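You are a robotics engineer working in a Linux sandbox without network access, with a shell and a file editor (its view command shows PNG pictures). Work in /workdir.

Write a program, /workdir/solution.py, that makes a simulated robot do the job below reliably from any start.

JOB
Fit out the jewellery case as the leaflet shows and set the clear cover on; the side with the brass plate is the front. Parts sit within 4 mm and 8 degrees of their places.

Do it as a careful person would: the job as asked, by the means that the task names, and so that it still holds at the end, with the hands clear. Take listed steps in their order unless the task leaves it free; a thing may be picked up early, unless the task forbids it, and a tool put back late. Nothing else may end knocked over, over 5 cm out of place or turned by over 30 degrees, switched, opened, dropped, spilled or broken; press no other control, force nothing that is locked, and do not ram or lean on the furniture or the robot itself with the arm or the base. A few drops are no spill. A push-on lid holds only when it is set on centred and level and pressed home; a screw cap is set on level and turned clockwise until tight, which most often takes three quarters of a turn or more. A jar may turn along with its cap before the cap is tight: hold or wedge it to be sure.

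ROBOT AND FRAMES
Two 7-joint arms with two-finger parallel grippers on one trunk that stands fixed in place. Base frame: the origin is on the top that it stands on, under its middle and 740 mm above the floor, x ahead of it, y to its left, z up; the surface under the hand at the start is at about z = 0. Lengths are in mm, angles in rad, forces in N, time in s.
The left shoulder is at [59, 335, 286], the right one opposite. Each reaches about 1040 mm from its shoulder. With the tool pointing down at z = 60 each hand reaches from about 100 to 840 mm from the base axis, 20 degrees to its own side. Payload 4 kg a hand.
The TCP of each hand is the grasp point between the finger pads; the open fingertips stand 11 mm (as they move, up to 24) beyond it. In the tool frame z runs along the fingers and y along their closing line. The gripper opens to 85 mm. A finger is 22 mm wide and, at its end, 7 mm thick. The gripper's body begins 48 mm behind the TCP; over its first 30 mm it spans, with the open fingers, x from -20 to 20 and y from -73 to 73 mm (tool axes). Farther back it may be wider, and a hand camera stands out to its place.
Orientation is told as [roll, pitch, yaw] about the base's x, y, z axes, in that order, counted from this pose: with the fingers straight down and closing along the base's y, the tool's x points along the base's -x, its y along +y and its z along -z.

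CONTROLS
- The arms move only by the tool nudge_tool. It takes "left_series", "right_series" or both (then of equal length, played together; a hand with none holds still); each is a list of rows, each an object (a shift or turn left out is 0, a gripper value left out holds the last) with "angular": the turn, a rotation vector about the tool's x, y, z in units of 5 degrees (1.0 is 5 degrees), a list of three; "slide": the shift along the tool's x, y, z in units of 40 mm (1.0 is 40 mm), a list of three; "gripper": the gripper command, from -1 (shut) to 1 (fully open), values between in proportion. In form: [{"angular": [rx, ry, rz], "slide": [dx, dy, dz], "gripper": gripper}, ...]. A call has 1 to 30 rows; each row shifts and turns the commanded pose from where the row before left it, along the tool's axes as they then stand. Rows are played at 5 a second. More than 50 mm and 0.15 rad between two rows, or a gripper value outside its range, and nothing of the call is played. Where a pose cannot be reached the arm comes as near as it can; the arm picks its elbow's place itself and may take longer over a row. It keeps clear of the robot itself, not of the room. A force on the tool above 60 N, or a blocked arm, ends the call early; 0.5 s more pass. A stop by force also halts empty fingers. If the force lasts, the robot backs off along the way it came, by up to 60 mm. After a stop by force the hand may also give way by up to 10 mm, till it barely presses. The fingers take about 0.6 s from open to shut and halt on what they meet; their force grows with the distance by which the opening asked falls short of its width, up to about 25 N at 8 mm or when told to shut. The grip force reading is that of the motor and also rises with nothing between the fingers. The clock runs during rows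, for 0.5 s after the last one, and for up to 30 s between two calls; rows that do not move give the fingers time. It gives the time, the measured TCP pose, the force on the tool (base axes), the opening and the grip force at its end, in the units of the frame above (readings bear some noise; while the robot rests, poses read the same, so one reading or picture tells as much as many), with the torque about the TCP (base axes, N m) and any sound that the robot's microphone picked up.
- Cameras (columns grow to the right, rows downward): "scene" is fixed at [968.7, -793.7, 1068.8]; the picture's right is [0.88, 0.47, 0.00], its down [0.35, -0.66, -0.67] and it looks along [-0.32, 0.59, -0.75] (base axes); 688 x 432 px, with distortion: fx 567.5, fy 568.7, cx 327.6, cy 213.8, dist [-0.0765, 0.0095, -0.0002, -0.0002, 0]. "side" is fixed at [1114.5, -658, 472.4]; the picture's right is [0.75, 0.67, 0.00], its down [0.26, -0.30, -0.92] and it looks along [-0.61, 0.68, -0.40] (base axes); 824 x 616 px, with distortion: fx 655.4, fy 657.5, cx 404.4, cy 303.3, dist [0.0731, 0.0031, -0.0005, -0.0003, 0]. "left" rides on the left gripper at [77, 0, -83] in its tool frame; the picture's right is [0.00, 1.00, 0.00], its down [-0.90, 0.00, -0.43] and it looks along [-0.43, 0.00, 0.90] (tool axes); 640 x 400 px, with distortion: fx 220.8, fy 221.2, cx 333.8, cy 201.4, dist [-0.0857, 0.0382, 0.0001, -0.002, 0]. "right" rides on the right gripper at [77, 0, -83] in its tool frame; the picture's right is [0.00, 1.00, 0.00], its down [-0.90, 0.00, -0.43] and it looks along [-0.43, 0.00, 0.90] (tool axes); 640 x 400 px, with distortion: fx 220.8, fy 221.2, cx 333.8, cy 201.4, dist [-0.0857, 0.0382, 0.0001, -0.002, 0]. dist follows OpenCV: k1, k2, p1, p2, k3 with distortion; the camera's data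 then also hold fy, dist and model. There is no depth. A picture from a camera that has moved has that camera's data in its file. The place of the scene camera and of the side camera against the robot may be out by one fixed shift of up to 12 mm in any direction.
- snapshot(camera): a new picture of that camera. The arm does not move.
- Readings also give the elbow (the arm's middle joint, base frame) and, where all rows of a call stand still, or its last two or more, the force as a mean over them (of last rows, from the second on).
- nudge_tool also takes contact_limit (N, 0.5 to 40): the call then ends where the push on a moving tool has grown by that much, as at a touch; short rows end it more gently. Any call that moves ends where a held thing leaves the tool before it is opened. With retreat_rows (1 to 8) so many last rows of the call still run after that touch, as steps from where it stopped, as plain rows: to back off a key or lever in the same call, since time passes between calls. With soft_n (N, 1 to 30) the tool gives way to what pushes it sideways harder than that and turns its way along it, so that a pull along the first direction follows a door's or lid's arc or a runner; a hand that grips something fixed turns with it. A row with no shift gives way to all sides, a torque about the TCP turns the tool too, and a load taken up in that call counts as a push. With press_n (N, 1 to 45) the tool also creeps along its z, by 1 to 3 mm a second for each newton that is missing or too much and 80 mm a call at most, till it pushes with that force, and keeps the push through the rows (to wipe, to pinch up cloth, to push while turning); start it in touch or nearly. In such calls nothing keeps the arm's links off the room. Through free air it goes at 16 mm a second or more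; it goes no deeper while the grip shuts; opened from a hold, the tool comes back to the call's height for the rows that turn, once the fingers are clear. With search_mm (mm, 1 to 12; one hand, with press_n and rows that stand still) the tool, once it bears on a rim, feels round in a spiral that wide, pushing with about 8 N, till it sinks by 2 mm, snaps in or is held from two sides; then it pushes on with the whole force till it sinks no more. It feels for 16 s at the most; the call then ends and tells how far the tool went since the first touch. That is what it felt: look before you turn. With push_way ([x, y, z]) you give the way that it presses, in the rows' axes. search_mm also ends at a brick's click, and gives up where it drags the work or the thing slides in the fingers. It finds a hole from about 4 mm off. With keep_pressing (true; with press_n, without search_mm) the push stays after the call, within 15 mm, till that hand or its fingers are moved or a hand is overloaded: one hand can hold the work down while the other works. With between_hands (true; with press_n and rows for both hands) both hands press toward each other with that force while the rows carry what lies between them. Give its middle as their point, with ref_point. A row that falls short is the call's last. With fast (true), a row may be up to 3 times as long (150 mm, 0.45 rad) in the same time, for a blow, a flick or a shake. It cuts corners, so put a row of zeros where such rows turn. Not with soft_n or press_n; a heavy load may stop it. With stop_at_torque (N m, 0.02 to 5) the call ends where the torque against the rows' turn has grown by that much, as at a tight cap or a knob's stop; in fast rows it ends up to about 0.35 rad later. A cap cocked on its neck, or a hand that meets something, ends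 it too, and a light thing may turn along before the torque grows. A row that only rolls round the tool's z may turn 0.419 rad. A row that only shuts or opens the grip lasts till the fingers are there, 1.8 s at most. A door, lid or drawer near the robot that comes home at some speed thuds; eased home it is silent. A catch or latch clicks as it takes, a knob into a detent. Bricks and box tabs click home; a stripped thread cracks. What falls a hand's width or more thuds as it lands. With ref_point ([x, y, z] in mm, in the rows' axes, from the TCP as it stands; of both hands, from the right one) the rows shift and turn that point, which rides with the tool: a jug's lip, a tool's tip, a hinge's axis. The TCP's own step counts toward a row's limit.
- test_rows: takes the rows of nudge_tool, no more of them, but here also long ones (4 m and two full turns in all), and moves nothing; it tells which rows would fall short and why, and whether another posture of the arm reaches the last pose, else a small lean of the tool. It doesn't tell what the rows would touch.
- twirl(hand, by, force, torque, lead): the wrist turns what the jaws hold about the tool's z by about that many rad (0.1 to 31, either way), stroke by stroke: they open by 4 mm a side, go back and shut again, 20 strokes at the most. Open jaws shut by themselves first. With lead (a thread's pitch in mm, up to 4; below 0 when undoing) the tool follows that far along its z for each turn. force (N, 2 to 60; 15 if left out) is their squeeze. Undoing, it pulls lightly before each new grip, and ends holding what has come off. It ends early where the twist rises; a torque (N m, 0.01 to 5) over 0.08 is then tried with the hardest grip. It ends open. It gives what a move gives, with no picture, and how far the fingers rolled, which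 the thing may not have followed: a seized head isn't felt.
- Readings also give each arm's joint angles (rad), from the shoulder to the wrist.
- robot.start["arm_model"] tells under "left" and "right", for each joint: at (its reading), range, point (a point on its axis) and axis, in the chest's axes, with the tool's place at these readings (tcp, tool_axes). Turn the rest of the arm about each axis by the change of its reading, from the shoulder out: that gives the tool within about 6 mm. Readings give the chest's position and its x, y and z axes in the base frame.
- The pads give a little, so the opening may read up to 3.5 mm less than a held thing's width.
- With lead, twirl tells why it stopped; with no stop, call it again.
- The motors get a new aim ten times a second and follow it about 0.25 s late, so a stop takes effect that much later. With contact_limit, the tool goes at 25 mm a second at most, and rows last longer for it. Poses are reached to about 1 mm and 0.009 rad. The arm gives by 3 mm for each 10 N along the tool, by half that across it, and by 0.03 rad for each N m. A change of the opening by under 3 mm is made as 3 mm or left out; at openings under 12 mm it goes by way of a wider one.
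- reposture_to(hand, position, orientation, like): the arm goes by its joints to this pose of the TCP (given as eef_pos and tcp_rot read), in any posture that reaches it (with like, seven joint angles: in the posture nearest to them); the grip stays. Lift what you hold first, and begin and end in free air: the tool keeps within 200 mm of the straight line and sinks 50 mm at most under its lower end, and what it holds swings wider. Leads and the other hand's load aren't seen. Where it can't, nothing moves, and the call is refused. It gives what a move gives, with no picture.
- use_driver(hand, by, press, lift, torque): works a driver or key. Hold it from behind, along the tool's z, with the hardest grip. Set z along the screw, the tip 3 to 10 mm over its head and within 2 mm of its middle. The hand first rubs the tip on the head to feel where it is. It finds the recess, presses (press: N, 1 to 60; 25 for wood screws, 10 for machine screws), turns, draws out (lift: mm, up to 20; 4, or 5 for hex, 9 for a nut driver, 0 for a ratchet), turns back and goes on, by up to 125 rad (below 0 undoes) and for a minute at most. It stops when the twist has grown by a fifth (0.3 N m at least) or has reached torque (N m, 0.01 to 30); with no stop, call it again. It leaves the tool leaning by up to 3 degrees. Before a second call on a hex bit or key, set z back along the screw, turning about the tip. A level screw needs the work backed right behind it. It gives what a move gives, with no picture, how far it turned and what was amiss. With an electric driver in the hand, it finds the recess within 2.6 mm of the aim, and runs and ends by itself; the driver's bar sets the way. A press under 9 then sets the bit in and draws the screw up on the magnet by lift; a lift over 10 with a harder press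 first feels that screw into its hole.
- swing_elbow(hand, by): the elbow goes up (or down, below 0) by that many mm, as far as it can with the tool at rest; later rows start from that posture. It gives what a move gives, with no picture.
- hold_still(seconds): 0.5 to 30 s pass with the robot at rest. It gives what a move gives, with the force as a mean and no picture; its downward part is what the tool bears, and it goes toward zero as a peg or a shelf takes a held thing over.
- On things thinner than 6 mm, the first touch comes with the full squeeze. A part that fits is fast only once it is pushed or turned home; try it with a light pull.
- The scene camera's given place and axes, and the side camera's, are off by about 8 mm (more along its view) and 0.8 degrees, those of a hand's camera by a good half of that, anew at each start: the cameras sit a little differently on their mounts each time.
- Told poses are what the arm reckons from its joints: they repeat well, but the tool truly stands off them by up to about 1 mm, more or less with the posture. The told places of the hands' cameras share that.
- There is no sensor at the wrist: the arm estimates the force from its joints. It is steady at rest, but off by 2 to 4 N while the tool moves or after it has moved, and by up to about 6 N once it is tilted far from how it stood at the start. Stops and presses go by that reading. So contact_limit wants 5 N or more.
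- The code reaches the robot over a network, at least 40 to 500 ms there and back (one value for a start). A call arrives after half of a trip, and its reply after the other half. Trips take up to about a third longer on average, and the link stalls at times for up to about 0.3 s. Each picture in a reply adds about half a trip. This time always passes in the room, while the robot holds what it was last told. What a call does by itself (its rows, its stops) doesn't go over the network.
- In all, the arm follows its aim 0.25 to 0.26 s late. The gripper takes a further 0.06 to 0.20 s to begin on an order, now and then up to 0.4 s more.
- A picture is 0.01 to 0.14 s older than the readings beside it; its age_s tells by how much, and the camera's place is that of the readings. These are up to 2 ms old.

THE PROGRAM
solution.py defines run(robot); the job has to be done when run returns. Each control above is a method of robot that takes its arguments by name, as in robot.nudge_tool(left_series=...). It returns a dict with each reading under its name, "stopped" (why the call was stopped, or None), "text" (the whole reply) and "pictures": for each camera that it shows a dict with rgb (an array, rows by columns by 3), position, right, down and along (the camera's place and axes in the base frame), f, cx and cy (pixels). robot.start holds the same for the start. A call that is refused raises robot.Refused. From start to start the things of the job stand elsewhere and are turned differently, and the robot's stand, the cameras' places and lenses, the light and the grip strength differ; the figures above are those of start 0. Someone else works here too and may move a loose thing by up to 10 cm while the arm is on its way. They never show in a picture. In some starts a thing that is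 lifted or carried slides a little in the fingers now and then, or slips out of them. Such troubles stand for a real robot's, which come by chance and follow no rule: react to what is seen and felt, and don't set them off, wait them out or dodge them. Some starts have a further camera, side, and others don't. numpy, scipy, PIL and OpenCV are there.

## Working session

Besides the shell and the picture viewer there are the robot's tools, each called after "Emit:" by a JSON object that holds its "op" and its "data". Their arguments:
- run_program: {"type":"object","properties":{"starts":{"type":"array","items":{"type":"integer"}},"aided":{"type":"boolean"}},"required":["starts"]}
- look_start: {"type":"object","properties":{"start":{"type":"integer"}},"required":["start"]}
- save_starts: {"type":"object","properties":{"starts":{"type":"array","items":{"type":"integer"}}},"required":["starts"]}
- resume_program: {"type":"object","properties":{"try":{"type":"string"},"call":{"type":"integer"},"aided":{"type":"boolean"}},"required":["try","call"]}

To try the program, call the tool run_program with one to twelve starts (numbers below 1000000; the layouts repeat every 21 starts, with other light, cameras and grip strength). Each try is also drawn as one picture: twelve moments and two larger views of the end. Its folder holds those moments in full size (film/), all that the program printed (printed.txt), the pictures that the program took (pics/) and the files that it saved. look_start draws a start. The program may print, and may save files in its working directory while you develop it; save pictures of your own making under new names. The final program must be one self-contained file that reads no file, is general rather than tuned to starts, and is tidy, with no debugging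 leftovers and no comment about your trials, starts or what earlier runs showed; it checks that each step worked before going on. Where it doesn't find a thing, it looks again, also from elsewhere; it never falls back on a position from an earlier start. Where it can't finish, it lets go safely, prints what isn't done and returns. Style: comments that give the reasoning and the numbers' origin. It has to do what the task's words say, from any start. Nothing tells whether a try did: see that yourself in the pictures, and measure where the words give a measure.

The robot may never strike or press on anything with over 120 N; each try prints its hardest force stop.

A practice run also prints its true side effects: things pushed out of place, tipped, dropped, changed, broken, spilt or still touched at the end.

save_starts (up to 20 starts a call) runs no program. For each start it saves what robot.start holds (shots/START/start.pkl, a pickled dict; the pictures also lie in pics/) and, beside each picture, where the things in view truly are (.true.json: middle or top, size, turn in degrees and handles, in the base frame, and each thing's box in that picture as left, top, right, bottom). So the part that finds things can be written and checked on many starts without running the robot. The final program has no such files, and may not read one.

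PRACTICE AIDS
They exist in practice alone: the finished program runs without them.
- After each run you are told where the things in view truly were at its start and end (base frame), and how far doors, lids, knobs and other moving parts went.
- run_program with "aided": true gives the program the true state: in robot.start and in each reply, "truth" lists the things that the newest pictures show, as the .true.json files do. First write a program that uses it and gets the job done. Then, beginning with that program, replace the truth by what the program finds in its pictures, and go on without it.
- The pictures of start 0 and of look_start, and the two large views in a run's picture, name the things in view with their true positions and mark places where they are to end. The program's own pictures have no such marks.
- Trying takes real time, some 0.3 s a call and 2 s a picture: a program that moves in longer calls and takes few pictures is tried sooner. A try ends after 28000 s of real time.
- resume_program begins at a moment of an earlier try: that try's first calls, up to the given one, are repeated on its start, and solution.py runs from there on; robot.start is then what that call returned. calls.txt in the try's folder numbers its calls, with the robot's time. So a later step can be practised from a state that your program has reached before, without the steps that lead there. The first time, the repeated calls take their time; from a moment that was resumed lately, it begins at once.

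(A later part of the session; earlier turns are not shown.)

```bash
cd /workdir; sed -n 262,442p dev/p7_job.py
```

```text
        if shape is COVER:  # some degrees off, half of its faint edges still fit
            T, merit = max((T, merit), fit_cover(views, apply(T, KNOB.middle), others), key=lambda result: result[1])
            note("  turned", T, merit, true(Thing(shape, T)))  # dev
        elif merit < SURE:
            upright = fit_upright(shape, views, *thing.middle[:2], heading(T[:, 0]), others)
            T, merit = fit_about(shape, views, *max((T, merit), upright, key=lambda result: result[1]), others)
            note("  again", T, merit, true(Thing(shape, T)))  # dev
        show(views, [(shape, T)], others)  # dev
        if merit < FOUND:
            self.phantoms = [thing, *self.phantoms][:2]
            raise Trouble(f"the {shape.name} is not where it was")
        thing.T = T

    # ---- planning

    def free_spots(self, thing):
        """Places where a board is seen to be bare, with room for a part, the roomiest first."""
        arm = min(self.arms, key=lambda arm: norm(arm.shoulder - thing.middle))
        over = pointing_down((*(thing.T[:2, 3] + self.case.T[:2, 3]) / 2, 230), math.pi)
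        views = []
        for y in (-70, 70):
            self.travel(arm, arm.within_reach(shift(y=y) @ over))
            views.append(arm.look())
        x, y, board = map_from_above(views, "board", (BOARD,), self.bench)
        cells = np.stack([x, y, 0 * x + BOARD + 14], axis=-1)
        for other in self.things(thing):  # the board shows through the cover
            board[other.distance(cells.reshape(-1, 3)).reshape(x.shape) < 5] = 0
        room = CELL * cv2.distanceTransform((board > 0.7).astype(np.uint8), cv2.DIST_L2, 5)
        spots = []
        while len(spots) < 12 and room.max() > min(norm(thing.shape.high[:2]) + 4, 70):
            spots.append(cells.reshape(-1, 3)[room.argmax(), :2])
            room[np.hypot(x - spots[-1][0], y - spots[-1][1]) < 35] = 0
        note("spots", spots)  # dev
        return spots

    def plan(self, thing, seat, spots=()):
        """The cost of the easiest way from where a part lies to its seat, and the first move of it.

        The way may lead over rests on the spots, to change hands or to stand the part up. It is
        the shortest path through poses and grips; only the grips on that path are tested for room.
        """
        shape, things, seats = thing.shape, self.things(thing), (seat, seat @ HALF_TURN)
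        start, slack = thing.T, 0
        if shape in DIVIDERS:  # the squeeze rights one that leans a little
            if abs(start[2, 1]) > 0.6 or start[2, 2] < 0:
                return math.inf, None
            start, slack = uprighted(start), 24 * abs(start[2, 1])
        attitudes = [np.eye(4)]
        if shape in (ROLL, PILLOW):
            attitudes += [turn(*sign * math.pi / 2 * axis) for sign in (-1, 1) for axis in np.eye(3)[:2]]
        elif shape is CONE and lean(start) > 60 * DEG:  # let go 40 degrees short of upright, it falls on its foot
            attitudes += [pose(axes=start[:3, :3]), *(turn(*sign * 40 * DEG * axis) for sign in (-1, 1) for axis in np.eye(3)[:2])]
        rests = [resting(shape, attitude, *spot, yaw, BOARD)
                 for spot in spots for attitude in attitudes for yaw in np.arange(12) * 30 * DEG]
        poses = np.array([start, *rests, *(self.case.T @ T for T in seats)])
        holds = list(itertools.product(self.arms, grips(shape)))
        tools = poses[:, None] @ np.array([grip.T for grip in grips(shape)])
        cost = np.hstack([np.where(abs(tools[..., 2, 1]) < 0.35, strain(arm, tools), np.inf) for arm in self.arms])
        cost += [grip.cost / 2 for _, grip in holds]
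        cost[1:-2] += np.repeat(0.2 * np.arange(len(spots)), 12 * len(attitudes))[:, None]
        cost[-2:, [not grip.seats for _, grip in holds]] = np.inf
        for T in self.failed:
            cost[0] += 15 * np.tile([apart(hand_shape(40), T, tool) < 60 for tool in tools[0]], 2)

        @functools.lru_cache(None)
        def opening(at, hold):
            grip, around = holds[hold][1], [Thing(shape, poses[at]), *things]
            return next((grip.width + slack + spare for spare, margin in ([(18, 6)] if at else [(18, 2.5), (9, 2.5), (6, 1)])
                         if self.clear(poses[at] @ grip.T, grip.width + slack + spare, around, margin)), None)

        while True:
            lying = np.r_[np.full(len(rests) + 1, np.inf), 0, 0]  # the cost from each pose on
            for _ in range(3):
                held = (cost + lying[:, None]).min(axis=0)        # and from each grip on
                lying[:-2] = 10 + (cost[:-2] + held).min(axis=1)
            if lying[0] == np.inf:
                return math.inf, None
            path, at = [], 0
            while at <= len(rests) and len(path) < 6:
                hold = np.argmin(cost[at] + held)
                path.append((at, hold))
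                at = np.argmin(cost[:, hold] + lying)
                path.append((at, hold))
            cramped = [step for step in path if step[0] <= len(rests) and not opening(*step)]
            if not cramped:
                to, hold = path[1]
                note("  plan", lying[0], [(holds[h][0].side, poses[a], poses[a] @ holds[h][1].T) for a, h in path] if rests else "")  # dev
                goal = (rests[to - 1], None) if to <= len(rests) else (None, seats[to - len(rests) - 1])
                return lying[0], Move(*holds[hold], opening(0, hold), *goal)
            cost[cramped[0]] = np.inf

    def plan_hand_over(self, giver, shape, held, seat, relay=True):
        """The easiest way to pass a divider, held at that pose in the tool's frame, to the other hand.

        Gives its cost, the giver's pose for it, and the taker's move. A taker that can't reach the
        seat only relays the divider: it holds an end, till the giver has taken it by the top.
        """
        taker, options = self.partner(giver), []
        poses = np.array([shift(self.back + x, y) for x in (130, 200) for y in (-80, 0, 80, 160)])
        poses = (poses[:, None] @ slants()).reshape(-1, 4, 4)
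        poses[:, 2, 3] = 130 - (poses[:, 2, :3] @ apply(held, shape.corners).T).min(axis=1)  # just over the cover
        for grip in grips(shape):
            if hands_apart(grip.T, 26, inv(held), 24) < 4 or not (grip.seats or relay):
                continue
            if grip.seats:
                onward, end = min(((strain(taker, self.case.T @ T @ grip.T), T) for T in (seat, seat @ HALF_TURN)),
                                  key=lambda option: option[0])
            else:
                onward, end = 20 + self.plan_hand_over(taker, shape, inv(grip.T), seat, False)[0], None
            costs = onward + strain(giver, poses) + strain(taker, poses @ held @ grip.T)
            options += [(costs[k], poses[k], Move(taker, grip, 26, None, end)) for k in np.flatnonzero(costs < np.inf)]
        for cost, T, move in sorted(options, key=lambda option: option[0]):
            there = T @ held @ move.grip.T
            if (arms_apart(giver, T, taker, there) and self.clear(T, 24, self.things(), 15, 60)
                    and self.can_join(taker, there @ shift(z=-70), T) and self.can_join(giver, T @ shift(z=-70), there)):
                return cost, T, move
        return math.inf, None, None

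    # ---- handling

    def take(self, arm, shape, grip, T, origin):
        """Notes that a hand holds a part that is at the pose T; its camera measures how it sits there."""
        view = arm.look()
        axes = view.tool[:3, :3]
        if shape in DIVIDERS:
            centred, twist, reaches = view.tool @ flat_on_pads(inv(view.tool) @ T), 0.0005, (4, 2.5, 2, 1.5)
        else:  # a wider search would take the cone's foot for its shaded lower edge
            centred, twist, reaches = shift(*axes[:, 1] * (axes[:, 1] @ (view.tool - T @ grip.T)[:3, 3])) @ T, 0.03, (2, 1.5, 1.5)
        T, support = fit(shape, [view], centred, (0.0005, 0.0005, twist, 1, 2, 0.02), reaches, axes, self.things())
        if shape in (ROLL, PILLOW):  # seen from this one side, a cushion fits 0.7 mm too far from the camera
            T = shift(*0.7 * axes[:, 0]) @ T
        note("  in hand", support, "moved", inv(centred) @ T, true(Thing(shape, T)))  # dev
        show([view], [(shape, T)], self.things())  # dev
        arm.load = Load(shape, grip, inv(view.tool) @ T, T if origin is None else origin)

    def squeeze(self, arm, shape, grip):
        gap = arm.set_gap(0)
        note("gripped", shape.name, gap, arm.read("grasp_force"), arm.tool, arm.read("ft_force"))  # dev
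        if not grip.holds(gap):
            raise Trouble(f"the fingers did not close on the {shape.name}")

    def pick(self, thing, move):
        """Grips a part, and measures how it sits in the fingers while it still stands."""
        arm, shape = move.arm, thing.shape
        start = uprighted(thing.T) if shape in DIVIDERS else thing.T
        T = start @ move.grip.T
        self.travel(arm, shift(*-40 * way_in(T)) @ T)
        arm.set_gap(move.opening)
        try:
            arm.go(T, step=5, contact_limit=12)
            self.squeeze(arm, shape, move.grip)
        except Trouble:
            self.failed.append(T)
            raise
        self.loose.remove(thing)
        self.take(arm, shape, move.grip, start, None)

    def has_room(self, T, width, spare, things):
        """Whether the fingers can open that much wider than a part and shut on it again, about touching the bench."""
        return all(self.clear(T, gap, things, 0.5, -1.2) for gap in (width + spare + 2, width))

    def scoop(self, thing, seat):
        """Grips a fallen divider across its width; gives the arm that holds it, or None if it is hemmed in."""
        shape, things, options = thing.shape, self.things(thing), []
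        for grip in scoops(thing):
            T = thing.T @ grip.T
            spare = next((spare for spare in (12, 8, 5) if self.has_room(T, grip.width, spare, things)), None)
            options += [(strain(arm, T) + grip.cost + 15 / spare, arm, grip, grip.width + spare)
                        for arm in self.arms if spare and strain(arm, T) < math.inf]
        tried = []
        for _, arm, grip, opening in sorted(options, key=lambda option: option[0]):
            T = thing.T @ grip.T
            if any(abs(grip.T[0, 3] - place) < 18 for place in tried):
                continue
            if self.plan_hand_over(arm, shape, inv(grip.T), seat)[0] == math.inf:
                continue
            tried.append(grip.T[0, 3])
            self.travel(arm, T @ shift(z=-45))
            arm.set_gap(opening)
            arm.go(T @ shift(z=-14), step=8, contact_limit=10)
            # There are only 4 mm to catch it by, so the fingertips feel for the bench.
```

```bash
cd /workdir; cat dev/p5_arm.py; cat dev/p2_parts.py; ls runs | tail -30
```

```text
# --------------------------------------------------------------------------------------- arms

class Trouble(Exception):
    """A step did not work; the job looks again and tries anew."""


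class Arm:
    """One arm, with its camera and what it holds."""

    # From robot.start["arm_model"]: shoulder to elbow, elbow to wrist, wrist to TCP.
    UPPER, FORE, WRIST = 420.8, 314.3, 309.5
    REACH = 722.0  # from the shoulder to the wrist; the arm is straight at 735
    EASY = [-0.6, 0.2, 0.0, 1.6, 0.0, 1.4, 0.0]  # joint angles with the elbow up and every roll near its middle

    def __init__(self, robot, side, readings):
        self.robot, self.side, self.readings, self.eye = robot, side, readings, Eye()
        model = robot.start["arm_model"][side]
        self.shoulder = np.add(model["point"][1], robot.start["chest position"])
        self.roll_sign = -np.sign(np.dot(model["axis"][6], model["tool_axes"][2]))
        self.home = pointing_down((400, math.copysign(540, self.shoulder[1]), 320), math.pi)
        self.asked = self.load = None
        self.stuck = False
        self.aim, self.landings = self.tool, 1  # the commanded pose, and how many readings bear it out

    def read(self, name):
        return np.array(self.readings[f"{self.side}_{name}"], float)

    @property
    def tool(self):
        return pose(self.read("eef_pos"), Rotation.from_euler("xyz", self.read("tcp_rot")).as_matrix() @ DOWN)

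    @property
    def gap(self):
        return float(self.read("finger_gap"))

    @property
    def roll(self):
        return self.roll_sign * self.read("joint angles")[6]

    def call(self, control, **arguments):
        try:
            reply = getattr(self.robot, control)(**arguments)
        except self.robot.Refused as refusal:
            raise Trouble(f"{control} was refused: {refusal}") from refusal
        self.readings.update(reply)
        return reply

    def look(self):
        return View(self.call("snapshot", camera=self.side)["pictures"][self.side], self.eye, self.tool, self.gap)

    def wrist(self, T):
        """From the shoulder to the wrist, for a tool pose or an array of them."""
        return T[..., :3, 3] - self.WRIST * T[..., :3, 2] - self.shoulder

    def elbow(self, T):
        """From the shoulder to the elbow at its highest."""
        wrist = self.wrist(T)
        stretch = norm(wrist, axis=-1, keepdims=True)
        slope = np.arcsin(wrist[..., 2:] / stretch) + np.arccos(np.clip(
            (self.UPPER ** 2 + stretch ** 2 - self.FORE ** 2) / (2 * self.UPPER * stretch), -1, 1))
        return self.UPPER * np.concatenate([np.cos(slope) * unit(wrist[..., :2]), np.sin(slope)], axis=-1)

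    def posture(self, T):
        """The upper arm's slope; the way that the wrist bends (0 is down), how far it bends, and its roll."""
        elbow, wrist = self.elbow(T), self.wrist(T)
        forearm, aside, fingers = unit(wrist - elbow), unit(np.cross((0, 0, 1), wrist)), T[..., :3, 2]
        x, y, z = np.einsum("...i,...ij->j...", forearm, T[..., :3, :3])
        way = np.arctan2((fingers * aside).sum(axis=-1), (fingers * np.cross(aside, forearm)).sum(axis=-1))
        return np.arcsin(elbow[..., 2] / self.UPPER), way, np.arccos(np.clip(z, -1, 1)), np.arctan2(y, x)

    def leeway(self, poses, roll):
        """The least angle by which a way, begun at that roll, keeps off the joints' ends and off a straight wrist.

        The wrist bends by 2.04 rad and rolls by 3.05; the elbow folds till the wrist is 230 mm from the shoulder.
        """
        _, way, bend, rolls = self.posture(np.array(poses))
        return min(bend.min() - 0.3, 2.0 - bend.max(), 2.3 - abs(way).max(), 3.0 - abs(np.unwrap(np.r_[roll, rolls])[1:]).max(),
                   (norm(self.wrist(np.array(poses)), axis=1).min() - 250) / self.FORE)

    def bones(self, T):
        """Points along the middle of the forearm and the wrist."""
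        joints = [self.shoulder + self.elbow(T), self.shoulder + self.wrist(T), (T @ (0, 0, -130, 1))[..., :3]]
        return np.concatenate([np.linspace(a, b, 6, axis=-2) for a, b in zip(joints, joints[1:])], axis=-2)

    def within_reach(self, T, spare=0.0):
        """The pose, drawn toward the shoulder as far as needed."""
        wrist = self.wrist(T)
        excess = norm(wrist[:2]) - math.sqrt((self.REACH + spare) ** 2 - wrist[2] ** 2)
        return shift(*-max(excess, 0) * unit(wrist[:2])) @ T

    def at_height(self, T, z):
        return T if abs(z - T[2, 3]) < 1 else self.within_reach(shift(z=z - T[2, 3]) @ T)

    def play(self, rows, **options):
        """Plays rows; gives why they were stopped, or None."""
        for k in range(0, len(rows), 30):
            if self.call("nudge_tool", **{f"{self.side}_series": rows[k:k + 30]}, **options)["stopped"]:
                note("STOP", self.readings["stopped"].split(";")[0], self.tool, self.gap, self.read("ft_force"), self.read("elbow"))  # dev
                return self.readings["stopped"]
        return None

    def path(self, start, goal, step, turns):
        """Poses step mm apart on the straight way to goal, with so many extra turns about the vertical."""
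        change, way = goal @ inv(start), goal[:3, 3] - start[:3, 3]
        yaw = math.atan2(change[1, 0] - change[0, 1], change[0, 0] + change[1, 1]) + turns * 2 * math.pi
        rest = rotvec(inv(start) @ turn(z=-yaw) @ goal)
        count = math.ceil(max(norm(way) / step, (abs(yaw) + norm(rest)) / min(0.135, step / 100), 1e-9))
        poses = [self.within_reach(pose(start[:3, 3] + t * way, (turn(z=t * yaw) @ start @ turn(*t * rest))[:3, :3]), 5)
                 for t in np.linspace(0, 1, count + 1)[1:]]
        longest = norm(np.diff([start, *poses], axis=0)[:, :3, 3], axis=1).max()
        return poses if longest < 47 or step < 3 else self.path(start, goal, step / 2, turns)  # a row takes 50 mm and 0.15 rad

    def route(self, start, goal, step, roll):
        """The shortest way to goal with leeway: turning either way round, and if need be with the fingers down meanwhile."""
        one, other = (self.within_reach(pointing_down(T[:3, 3], heading(T[:3, 1]) - math.pi / 2)) for T in (start, goal))
        ways = [self.path(start, goal, step, turns) for turns in (0, -1, 1)]
        ways += [self.path(start, one, step, 0) + self.path(one, other, step, turns) + self.path(other, goal, step, 0)
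                 for turns in (0, -1, 1)]
        return max(ways, key=lambda way: min(self.leeway(way, roll), 0.15) - len(way) * step / 1e5)

    def follow(self, poses, **options):
        """Plays the way through poses. Rows count from the commanded pose, which the arm misses by a
        random half millimetre each time; so that pose is kept track of, as a running mean."""
        if not self.near(self.aim, 1.8):
            self.aim, self.landings = self.tool, 1
        rows = [inv(before) @ after for before, after in zip([self.aim, *poses], poses)]
        stopped = self.play([{"slide": (row[:3, 3] / 40).tolist(), "angular": (rotvec(row) / (5 * DEG)).tolist()}
                             for row in rows], **options)
        self.landings = 1 if stopped or not self.near(poses[-1], 1.8) else min(self.landings + 1, 5)
        miss = inv(poses[-1]) @ self.tool
        self.aim = poses[-1] @ shift(*miss[:3, 3] / self.landings) @ turn(*rotvec(miss) / self.landings)
        return stopped

    def feel(self, *goals, step, **options):
        """A short move from goal to goal that may end at a touch."""
        self.follow([T for start, goal in zip([self.tool, *goals], goals) for T in self.path(start, goal, step, 0)], **options)

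    def near(self, T, within=5.0):
        miss = inv(T) @ self.tool
        return norm(miss[:3, 3]) < within and norm(rotvec(miss)) < 0.006 * within

    def stage(self, poses, **options):
        """A part of a way, short enough for the elbow not to drift far; tells whether the arm kept to it."""
        stopped = self.follow(poses, **options)
        if stopped:
            raise Trouble(f"the {self.side} arm was {stopped.split(';')[0]}")
        if self.load and not self.load.grip.holds(self.gap):
            raise Trouble(f"the {self.load.shape.name} slipped out of the fingers")
        if self.sag() > 100:  # an elbow that has sunk to the side could sweep the leaflet
            note("elbow", self.sag(), self.tool, self.read("joint angles"))  # dev
            self.call("swing_elbow", hand=self.side, by=float(self.sag()))
        if not self.near(poses[-1], 2.4): note("not there", inv(poses[-1]) @ self.tool, self.tool, self.read("ft_force"), self.read("joint angles"))  # dev
        if not self.near(poses[-1], 2.4) and norm(self.read("ft_force")) > 9:  # the reading strays by up to 6 N
            raise Trouble(f"the {self.side} hand bears on something")
        return self.near(poses[-1], 2.4)

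    def go(self, *goals, step=40.0, **options):
        """A move through free air: a stop, or not getting to the last goal, is a trouble."""
        for goal in goals:
            for attempt in range(0 if self.near(goal, 0.3 if goal is goals[-1] else 3) else 4):
                poses = self.route(self.tool, goal, step, self.roll)
                if self.leeway(poses, self.roll) < 0: note("tight", self.leeway(poses, self.roll), self.tool, goal)  # dev
                if all(self.stage(poses[k:k + 10], **options) for k in range(0, len(poses), 10)):
                    break
        if not self.near(goals[-1]):
            self.stuck = True
            raise Trouble(f"the {self.side} arm fell short of its goal")

    def sag(self):
        """How far the elbow is under the highest place that it could swing to."""
        along, out = unit(self.wrist(self.tool)), self.read("elbow") - self.shoulder
        out -= along * (out @ along)
        return norm(out) * norm(along[:2]) - out[2]

    def unwind(self):
        """An arm with a flipped shoulder or wrist or a sunk elbow can't follow straight ways; it goes home by its joints."""
        if self.stuck or abs(self.read("joint angles") - self.EASY)[:6].max() > 2 or self.sag() > 100:
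            note("unwind", self.side, self.tool, self.read("joint angles"), self.sag())  # dev
            self.stuck = False
            self.feel(self.at_height(self.tool, 370), step=20)  # on the way it may sink by 50 mm
            with contextlib.suppress(Trouble):  # refused, it carries on as it is
                self.call("reposture_to", hand=self.side, position=[*self.home[:2, 3], 370],
                          orientation=[0, 0, math.pi], like=self.EASY)
            note("  unwound", self.tool, self.read("joint angles"), self.sag())  # dev

    def set_gap(self, gap):
        """Asks for an opening (0 for a full squeeze) and waits till the fingers rest."""
        if gap != self.asked:
            self.play([{"gripper": min(1.0, gap / 42.5 - 1)}, {}, {}])
            self.asked = gap
        return self.gap

# The sizes of the kit were measured by fitting these shapes to close pictures from many sides.
# The case's frame lies under its middle, with x along its length and the brass plate toward -y.
BOARD, PLINTH, RIM, FLOOR = 6.0, 10.0, 38.0, 12.3
CASE = Shape("case", "dark", [
    box((-117, 117), (-82, 82), (0, PLINTH)), box((-100, 100), (-65, 65), (PLINTH, FLOOR)),
    *(box((-106.2, 106.2), (s * 65, s * 71.2), (PLINTH, RIM)) for s in (-1, 1)),
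    *(box((s * 100, s * 106.2), (-65, 65), (PLINTH, RIM)) for s in (-1, 1))], spacing=4)
LONG = Shape("long divider", "wood", [box((-102.5, 102.5), (-2, 2), (-12, 0)), *(
    box(xs, (-2, 2), (0, 12)) for xs in ((-102.5, -53.5), (-48.5, -2.5), (2.5, 48.5), (53.5, 102.5)))], spacing=2)
SHORT = Shape("short divider", "wood", [box((-67.5, 67.5), (-2, 2), (0.5, 12)), *(
    box(xs, (-2, 2), (-12, 0.5)) for xs in ((-67.5, -2.5), (2.5, 67.5)))], spacing=2)
ROLL = Shape("ring roll", "teal", [loaf(44.2, 30, 36.8, 13.5)], spacing=2)
PILLOW = Shape("watch pillow", "pink", [loaf(44.2, 59.8, 36.8, 14)], spacing=2)
CONE = Shape("ring cone", "white", [box((-22.3, 22.3), (-30, 30), (0, 6)),
                                    lathe((11.8, 6), (7.9, 41), (4.1, 46.5))], spacing=2)
KNOB = Shape("knob", "red", [lathe((7, 62.4), (11, 66.4), (11, 78), (7, 82))], spacing=2)
COVER = Shape("cover", "glass", [box((-111.7, 111.7), (-77, 77), (0, 55)), *KNOB.solids], spacing=3)
BASKET = Shape("basket", "dark", [Solid([(x * (141 + z / 17), y * (106 + z / 17), z)
                                         for x in (-1, 1) for y in (-1, 1) for z in (0, 85)])], spacing=8)
PLATE = Shape("board", "board", [box((-150, 150), (-125, 125), (0, BOARD))], spacing=5)
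POSTS = [*((-105, y, 9, 12) for y in (-75, 75)), *((x, y, 12, 9) for x in (5, 85) for y in (-85, -35, 15))]
RACK = Shape("rack", "board", PLATE.solids + [box((x - dx, x + dx), (y - dy, y + dy), (BOARD, 15))
                                              for x, y, dx, dy in POSTS], spacing=50)
DIVIDERS = LONG, SHORT

# The leaflet's steps in their order: each part with its seat in the case's frame. Dividers at
# x = 0 and +-51 and at y = 0 leave cells of 47 x 63 mm inside the lining.
STEPS = [(LONG, shift(0, 0, FLOOR + 12)),
         *((SHORT, shift(x, 0, FLOOR + 12) @ turn(z=math.pi / 2)) for x in (0, -51, 51)),
         *((ROLL, shift(x, y, FLOOR + 18.4)) for x in (-25.5, 76.5) for y in (-49.5, -18)),
         (CONE, shift(-76.5, -33.5, FLOOR)),
         *((PILLOW, shift(x, 33.5, FLOOR + 18.4)) for x in (-76.5, 25.5)),
         (COVER, shift(0, 0, FLOOR))]


@functools.lru_cache(None)
def case_with(dividers):
    """The case and its first so many dividers as one shape: their bright edges are the clearest."""
    solids = [Solid(apply(seat, solid.points)) for shape, seat in STEPS[:dividers] for solid in shape.solids]
    return Shape("case", "dark", CASE.solids + solids, spacing=4)
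028_start32
028_start34
028_start37
028_start38
028_start39
028_start63
028_start64
029_start105
029_start106
029_start107
029_start108
029_start109
029_start110
029_start111
029_start112
029_start113
029_start114
029_start115
030_start114
030_start116
030_start117
030_start118
030_start119
030_start120
030_start121
030_start122
030_start123
030_start124
030_start125
030_start13
```

```bash
cd /workdir; grep -n -B3 -A40 "TROUBLE" runs/030_start116/log.txt | cut -c1-230 | head -120
```

```text
222-270 663s   in hand 0.93 moved <-0.3 -0.1 0.0|-0.0 -0.0 -1.4> ERR(-1 -0 -1|-1 tilt 0/0)
223-270 663s     pic s049 view 64
224-272 669s STOP stopped in row 9 (right hand): the held thing left the tool <541.5 -32.8 117.3|179.4 -0.1 1.4> 32.40 [-0.7  0.8 -0.2] [ 368.1 -255.1  562. ]
225:272 669s TROUBLE the right arm was stopped in row 9 (right hand): the held thing left the tool 
226-302 729s   find case [0.85 0.85 0.19 0.22 0.14] <-0.1 -0.1 0.1|-0.1 -0.1 -0.1> ERR(-0 -0 -0|-0 tilt 0/0)
227-314 754s   case 0.82 <0.4 0.0 0.1|-0.1 0.1 -0.0> ERR(-0 -0 0|-0 tilt 0/0)
228-314 755s   check 0.27 0.90 <-4.1 1.2 -0.0|0.0 0.0 -1.6> ERR(-6 3 -22|-32 tilt 0/60)
229-314 755s     pic s050 view 73
230-314 755s     pic s051 view 74
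231-314 755s     pic s052 view 75
232-314 755s boards [<448.8 265.4 -0.0|0.0 -0.0 -0.1> <457.6 -275.4 -0.0|0.0 -0.0 0.7>] baskets [<264.3 -536.2 0.0|0.0 -0.0 -0.0> <266.9 514.6 -0.0|0.0 -0.0 -0.0>]
233-314 761s     try cover True 0.28 <390.3 -276.5 4.9|0.1 0.1 90.5> 0.86
234-314 761s     try cover True 0.11 <511.4 -14.2 2.8|0.0 -0.0 90.0> 0.29
235-314 761s     try cover True 0.16 <510.2 -65.2 4.2|-0.0 -0.0 79.0> 0.19
236-314 761s     try cover True 0.13 <490.3 -63.8 0.8|0.0 0.0 71.8> 0.08
237-314 761s     try cover True 0.13 <569.3 51.3 7.6|-0.0 -0.0 5.5> 0.07
238-314 761s     try cover True 0.10 <463.8 231.5 10.7|0.0 0.0 89.8> 0.00
239-314 761s     try cover False 0.28 <390.3 -276.5 4.9|0.1 0.1 90.5> 0.86
240-314 761s     try cover False 0.11 <511.4 -14.2 2.8|0.0 -0.0 90.0> 0.29
241-314 761s     try cover False 0.16 <510.2 -65.2 4.2|-0.0 -0.0 79.0> 0.19
242-314 761s     try cover False 0.13 <490.3 -63.8 0.8|0.0 0.0 71.8> 0.08
243-314 761s     try cover False 0.13 <569.3 51.3 7.6|-0.0 -0.0 5.5> 0.07
244-314 761s     try cover False 0.10 <463.8 231.5 10.7|0.0 0.0 89.8> 0.00
245-314 762s     try ring roll True 0.85 <602.9 -419.6 22.7|0.7 -8.4 92.9> 0.88
246-314 762s     try ring roll True 0.87 <510.4 -182.3 24.4|0.0 0.0 150.4> 0.81
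247-314 762s     try ring roll True 0.47 <544.4 -42.4 47.7|8.3 -11.1 103.1> 0.36
248-314 777s     try ring roll False 0.85 <602.9 -419.6 22.7|0.7 -8.4 92.9> 0.88
249-314 777s     try ring roll False 0.87 <510.4 -182.3 24.4|0.0 0.0 150.4> 0.81
250-314 777s     try ring roll False 0.38 <602.9 -419.6 22.7|-0.7 8.4 -87.1> 0.88
251-314 777s     try ring roll False 0.22 <510.5 -182.1 24.4|0.0 0.0 149.9> 0.88
252-314 777s     try ring roll False 0.49 <548.0 -41.1 52.9|57.5 23.4 120.6> 0.74
253-314 777s     try ring roll False 0.21 <602.9 -419.6 22.7|0.7 -8.4 92.9> 0.88
254-314 777s     try ring roll False 0.20 <602.9 -419.6 22.6|-0.7 8.4 -87.1> 0.88
255-314 777s     try ring roll False 0.46 <548.0 -41.1 52.9|57.5 23.4 120.6> 0.74
256-314 777s     try ring roll False 0.47 <544.4 -42.4 47.7|8.3 -11.1 103.1> 0.36
257-314 780s     try ring cone True 0.81 <502.7 -274.6 6.0|0.0 0.0 1.0> 0.87
258-314 780s     try ring cone True 0.20 <674.7 -429.5 10.9|-12.9 -24.8 5.0> 0.24
259-314 780s     try ring cone True 0.13 <679.5 -567.2 -0.0|-0.0 0.0 81.8> 0.18
260-314 780s     try ring cone True 0.11 <307.8 -270.9 6.0|0.0 0.0 177.5> 0.16
261-314 780s     try ring cone True 0.10 <568.2 162.9 -0.0|0.0 -0.0 89.5> 0.09
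262-314 780s     try ring cone True 0.11 <606.6 -433.6 0.0|0.0 -0.0 112.3> 0.06
263-314 780s     try ring cone False 0.81 <502.7 -274.6 6.0|0.0 0.0 1.0> 0.87
264-314 780s     try ring cone False 0.20 <674.7 -429.5 10.9|-12.9 -24.8 5.0> 0.24
265-314 780s     try ring cone False 0.13 <679.5 -567.2 -0.0|-0.0 0.0 81.8> 0.18
--
299-329 847s   in hand 0.83 moved <-0.3 -0.1 -0.0|-0.0 0.0 -0.2> ERR(-1 -0 0|-0 tilt 1/0)
300-329 847s     pic s056 view 79
301-332 855s not there <0.2 -2.0 -15.7|-0.7 0.8 0.3> <542.2 -31.0 120.4|179.1 -0.7 -0.4> [-6.7 -2.2 25.6] [ 0.3  0.8 -0.4  1.3  0.4  1.1 -0.8]
302:332 855s TROUBLE the right hand bears on something 
303-334 859s not there <0.0 2.0 15.9|0.6 -0.7 -0.1> <543.3 -32.7 126.8|179.9 0.0 -0.1> [ 0.3  0.1 -0.5] [ 0.3  0.8 -0.4  1.3  0.3  1.1 -0.8]
304-338 873s STOP stopped in row 15 (right hand): the force on the tool changed by as much as was asked <509.8 -183.5 54.3|179.7 -1.0 60.2> 45.20 [-0.4  0.5  1.8] [ 361.  -366.   578.1]
305-369 925s   find case [0.76 0.75 0.20 0.32 0.19] <0.0 -0.2 -1.1|0.1 -0.1 0.1> ERR(-0 -0 -1|-0 tilt 0/0)
306-382 949s   case 0.81 <-0.3 0.2 1.0|-0.1 0.1 -0.0> ERR(-0 -0 -0|-0 tilt 0/0)
307-382 949s   check 0.55 0.93 <2.5 2.3 0.0|0.0 0.0 -2.6> ERR(-5 2 -21|-14 tilt 0/59)
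308-382 949s     pic s057 view 88
309-382 950s     pic s058 view 89
310-382 950s     pic s059 view 90
311-382 950s boards [<448.9 265.6 -0.0|0.0 -0.0 -0.1> <457.7 -275.2 -0.0|0.0 0.0 0.7>] baskets [<264.9 -535.0 0.0|0.0 -0.0 -0.0> <267.2 515.5 0.0|0.0 -0.0 0.0>]
312-382 954s     try cover True 0.30 <389.8 -276.4 4.9|0.1 0.0 90.8> 0.93
313-382 954s     try cover True 0.11 <509.2 -51.2 10.8|-0.0 0.0 83.0> 0.20
314-382 954s     try cover True 0.13 <507.6 -6.0 8.3|0.0 0.0 93.1> 0.16
315-382 954s     try cover True 0.15 <564.7 41.3 9.2|0.0 -0.0 67.8> 0.09
316-382 954s     try cover True 0.11 <509.8 -78.9 10.4|-0.0 -0.0 67.8> 0.07
317-382 954s     try cover True 0.12 <565.7 65.3 -0.3|-0.0 0.0 44.2> 0.02
318-382 954s     try cover False 0.30 <389.8 -276.4 4.9|0.1 0.0 90.8> 0.93
319-382 954s     try cover False 0.11 <509.2 -51.2 10.8|-0.0 0.0 83.0> 0.20
320-382 954s     try cover False 0.13 <507.6 -6.0 8.3|0.0 0.0 93.1> 0.16
321-382 954s     try cover False 0.15 <564.7 41.3 9.2|0.0 -0.0 67.8> 0.09
322-382 954s     try cover False 0.11 <509.8 -78.9 10.4|-0.0 -0.0 67.8> 0.07
323-382 954s     try cover False 0.12 <565.7 65.3 -0.3|-0.0 0.0 44.2> 0.02
324-382 955s     try ring roll True 0.86 <602.7 -420.4 21.7|0.7 -7.9 92.6> 0.88
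325-382 955s     try ring roll True 0.87 <510.8 -183.4 24.4|-0.0 -0.0 151.9> 0.86
326-382 955s     try ring roll True 0.45 <542.0 -35.8 56.4|0.0 0.0 88.3> 0.33
327-382 969s     try ring roll False 0.86 <602.7 -420.4 21.7|0.7 -7.9 92.6> 0.88
328-382 969s     try ring roll False 0.87 <510.8 -183.4 24.4|-0.0 -0.0 151.9> 0.86
329-382 969s     try ring roll False 0.18 <510.8 -183.4 24.4|-0.0 -0.0 151.5> 0.89
330-382 969s     try ring roll False 0.48 <544.8 -33.6 52.3|54.3 14.8 100.5> 0.73
331-382 969s     try ring roll False 0.17 <602.7 -420.4 21.6|-0.7 8.0 -87.3> 0.88
332-382 969s     try ring roll False 0.14 <602.7 -420.4 21.7|-0.7 8.0 -87.3> 0.88
333-382 969s     try ring roll False 0.13 <602.7 -420.4 21.6|-0.7 8.1 -87.2> 0.88
334-382 969s     try ring roll False 0.40 <544.8 -33.6 52.3|54.3 14.7 100.5> 0.73
335-382 969s     try ring roll False 0.45 <542.0 -35.8 56.4|0.0 0.0 88.3> 0.33
336-382 972s     try ring cone True 0.74 <502.3 -274.5 6.0|0.0 0.0 0.8> 0.83
337-382 972s     try ring cone True 0.28 <674.9 -506.2 20.6|-11.9 -25.2 2.5> 0.25
338-382 972s     try ring cone True 0.12 <274.0 -196.3 0.0|0.0 -0.0 89.9> 0.22
339-382 972s     try ring cone True 0.11 <677.9 -556.5 0.0|-0.0 0.0 -172.5> 0.16
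340-382 972s     try ring cone True 0.19 <669.8 673.5 25.3|1.0 -4.8 83.1> 0.12
341-382 972s     try ring cone True 0.11 <576.6 277.4 -0.0|-0.0 -0.0 -179.5> 0.07
342-382 972s     try ring cone False 0.74 <502.3 -274.5 6.0|0.0 0.0 0.8> 0.83
--
444-513 1269s   in hand 0.99 moved <-0.4 0.2 -0.0|0.0 -0.0 -0.1> ERR(-1 -0 0|-0 tilt 8/9)
445-513 1269s     pic s085 view 118
446-515 1273s STOP stopped in row 7 (right hand): the held thing left the tool <574.2 -187.2 117.9|-176.0 -0.5 1.6> 6.00 [-1.1  2.2 -0.5] [ 338. -325.  602.]
447:515 1273s TROUBLE the right arm was stopped in row 7 (right hand): the held thing left the tool 
448-546 1328s   find case [0.90 0.90 0.20 0.20 0.13] <-0.2 -0.1 -0.2|0.0 -0.1 -0.1> ERR(0 -1 0|-0 tilt 0/0)
449-546 1329s boards [<448.8 265.3 -0.0|0.0 -0.0 -0.1> <457.5 -275.5 -0.0|0.0 0.0 0.7>] baskets [<264.5 -536.4 0.0|0.0 -0.0 -0.0> <267.4 514.4 -0.0|0.0 -0.0 -0.0>]
450-546 1333s     try cover True 0.28 <390.0 -276.6 4.8|0.1 0.1 90.7> 0.82
451-546 1333s     try cover True 0.10 <509.3 -14.4 2.7|0.0 0.0 90.7> 0.22
452-546 1333s     try cover True 0.11 <509.8 51.3 7.9|-0.0 0.0 90.7> 0.20
453-546 1333s     try cover True 0.17 <510.7 -65.5 4.6|0.0 0.0 78.8> 0.15
454-546 1333s     try cover True 0.13 <488.8 -64.7 1.6|-0.0 0.0 15.7> 0.07
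455-546 1333s     try cover True 0.10 <464.1 231.4 10.5|0.0 0.0 89.7> 0.00
456-546 1333s     try cover False 0.28 <390.0 -276.6 4.8|0.1 0.1 90.7> 0.82
457-546 1333s     try cover False 0.10 <509.3 -14.4 2.7|0.0 0.0 90.7> 0.22
458-546 1333s     try cover False 0.11 <509.8 51.3 7.9|-0.0 0.0 90.7> 0.20
459-546 1333s     try cover False 0.17 <510.7 -65.5 4.6|0.0 0.0 78.8> 0.15
460-546 1333s     try cover False 0.13 <488.8 -64.7 1.6|-0.0 0.0 15.7> 0.07
461-546 1333s     try cover False 0.10 <464.1 231.4 10.5|0.0 0.0 89.7> 0.00
462-546 1334s     try ring roll True 0.66 <578.9 -205.1 43.4|-8.4 -3.0 94.4> 0.27
463-546 1334s     try ring roll True 0.09 <582.8 76.0 30.7|-0.0 -0.0 177.0> 0.20
464-546 1344s     try ring roll False 0.77 <578.3 -209.6 28.1|47.9 90.0 140.6> 0.83
465-546 1344s     try ring roll False 0.77 <578.3 -209.6 28.1|47.0 90.0 139.6> 0.83
466-546 1344s     try ring roll False 0.07 <574.6 67.5 30.7|0.0 0.0 91.6> 0.88
467-546 1344s     try ring roll False 0.07 <574.6 67.5 30.7|0.0 0.0 91.7> 0.88
468-546 1344s     try ring roll False 0.66 <578.9 -205.1 43.4|-8.4 -3.0 94.4> 0.27
469-546 1344s     try ring roll False 0.09 <582.8 76.0 30.7|-0.0 -0.0 177.0> 0.20
470-546 1347s     try ring cone True 0.80 <502.4 -274.6 6.0|-0.0 0.0 -179.3> 0.94
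471-546 1347s     try ring cone True 0.21 <675.9 -430.1 9.1|-16.6 -22.1 2.7> 0.25
472-546 1347s     try ring cone True 0.13 <679.5 -567.4 0.0|-0.0 -0.0 81.6> 0.17
473-546 1347s     try ring cone True 0.11 <281.8 -271.2 0.0|0.0 -0.0 -179.6> 0.16
```

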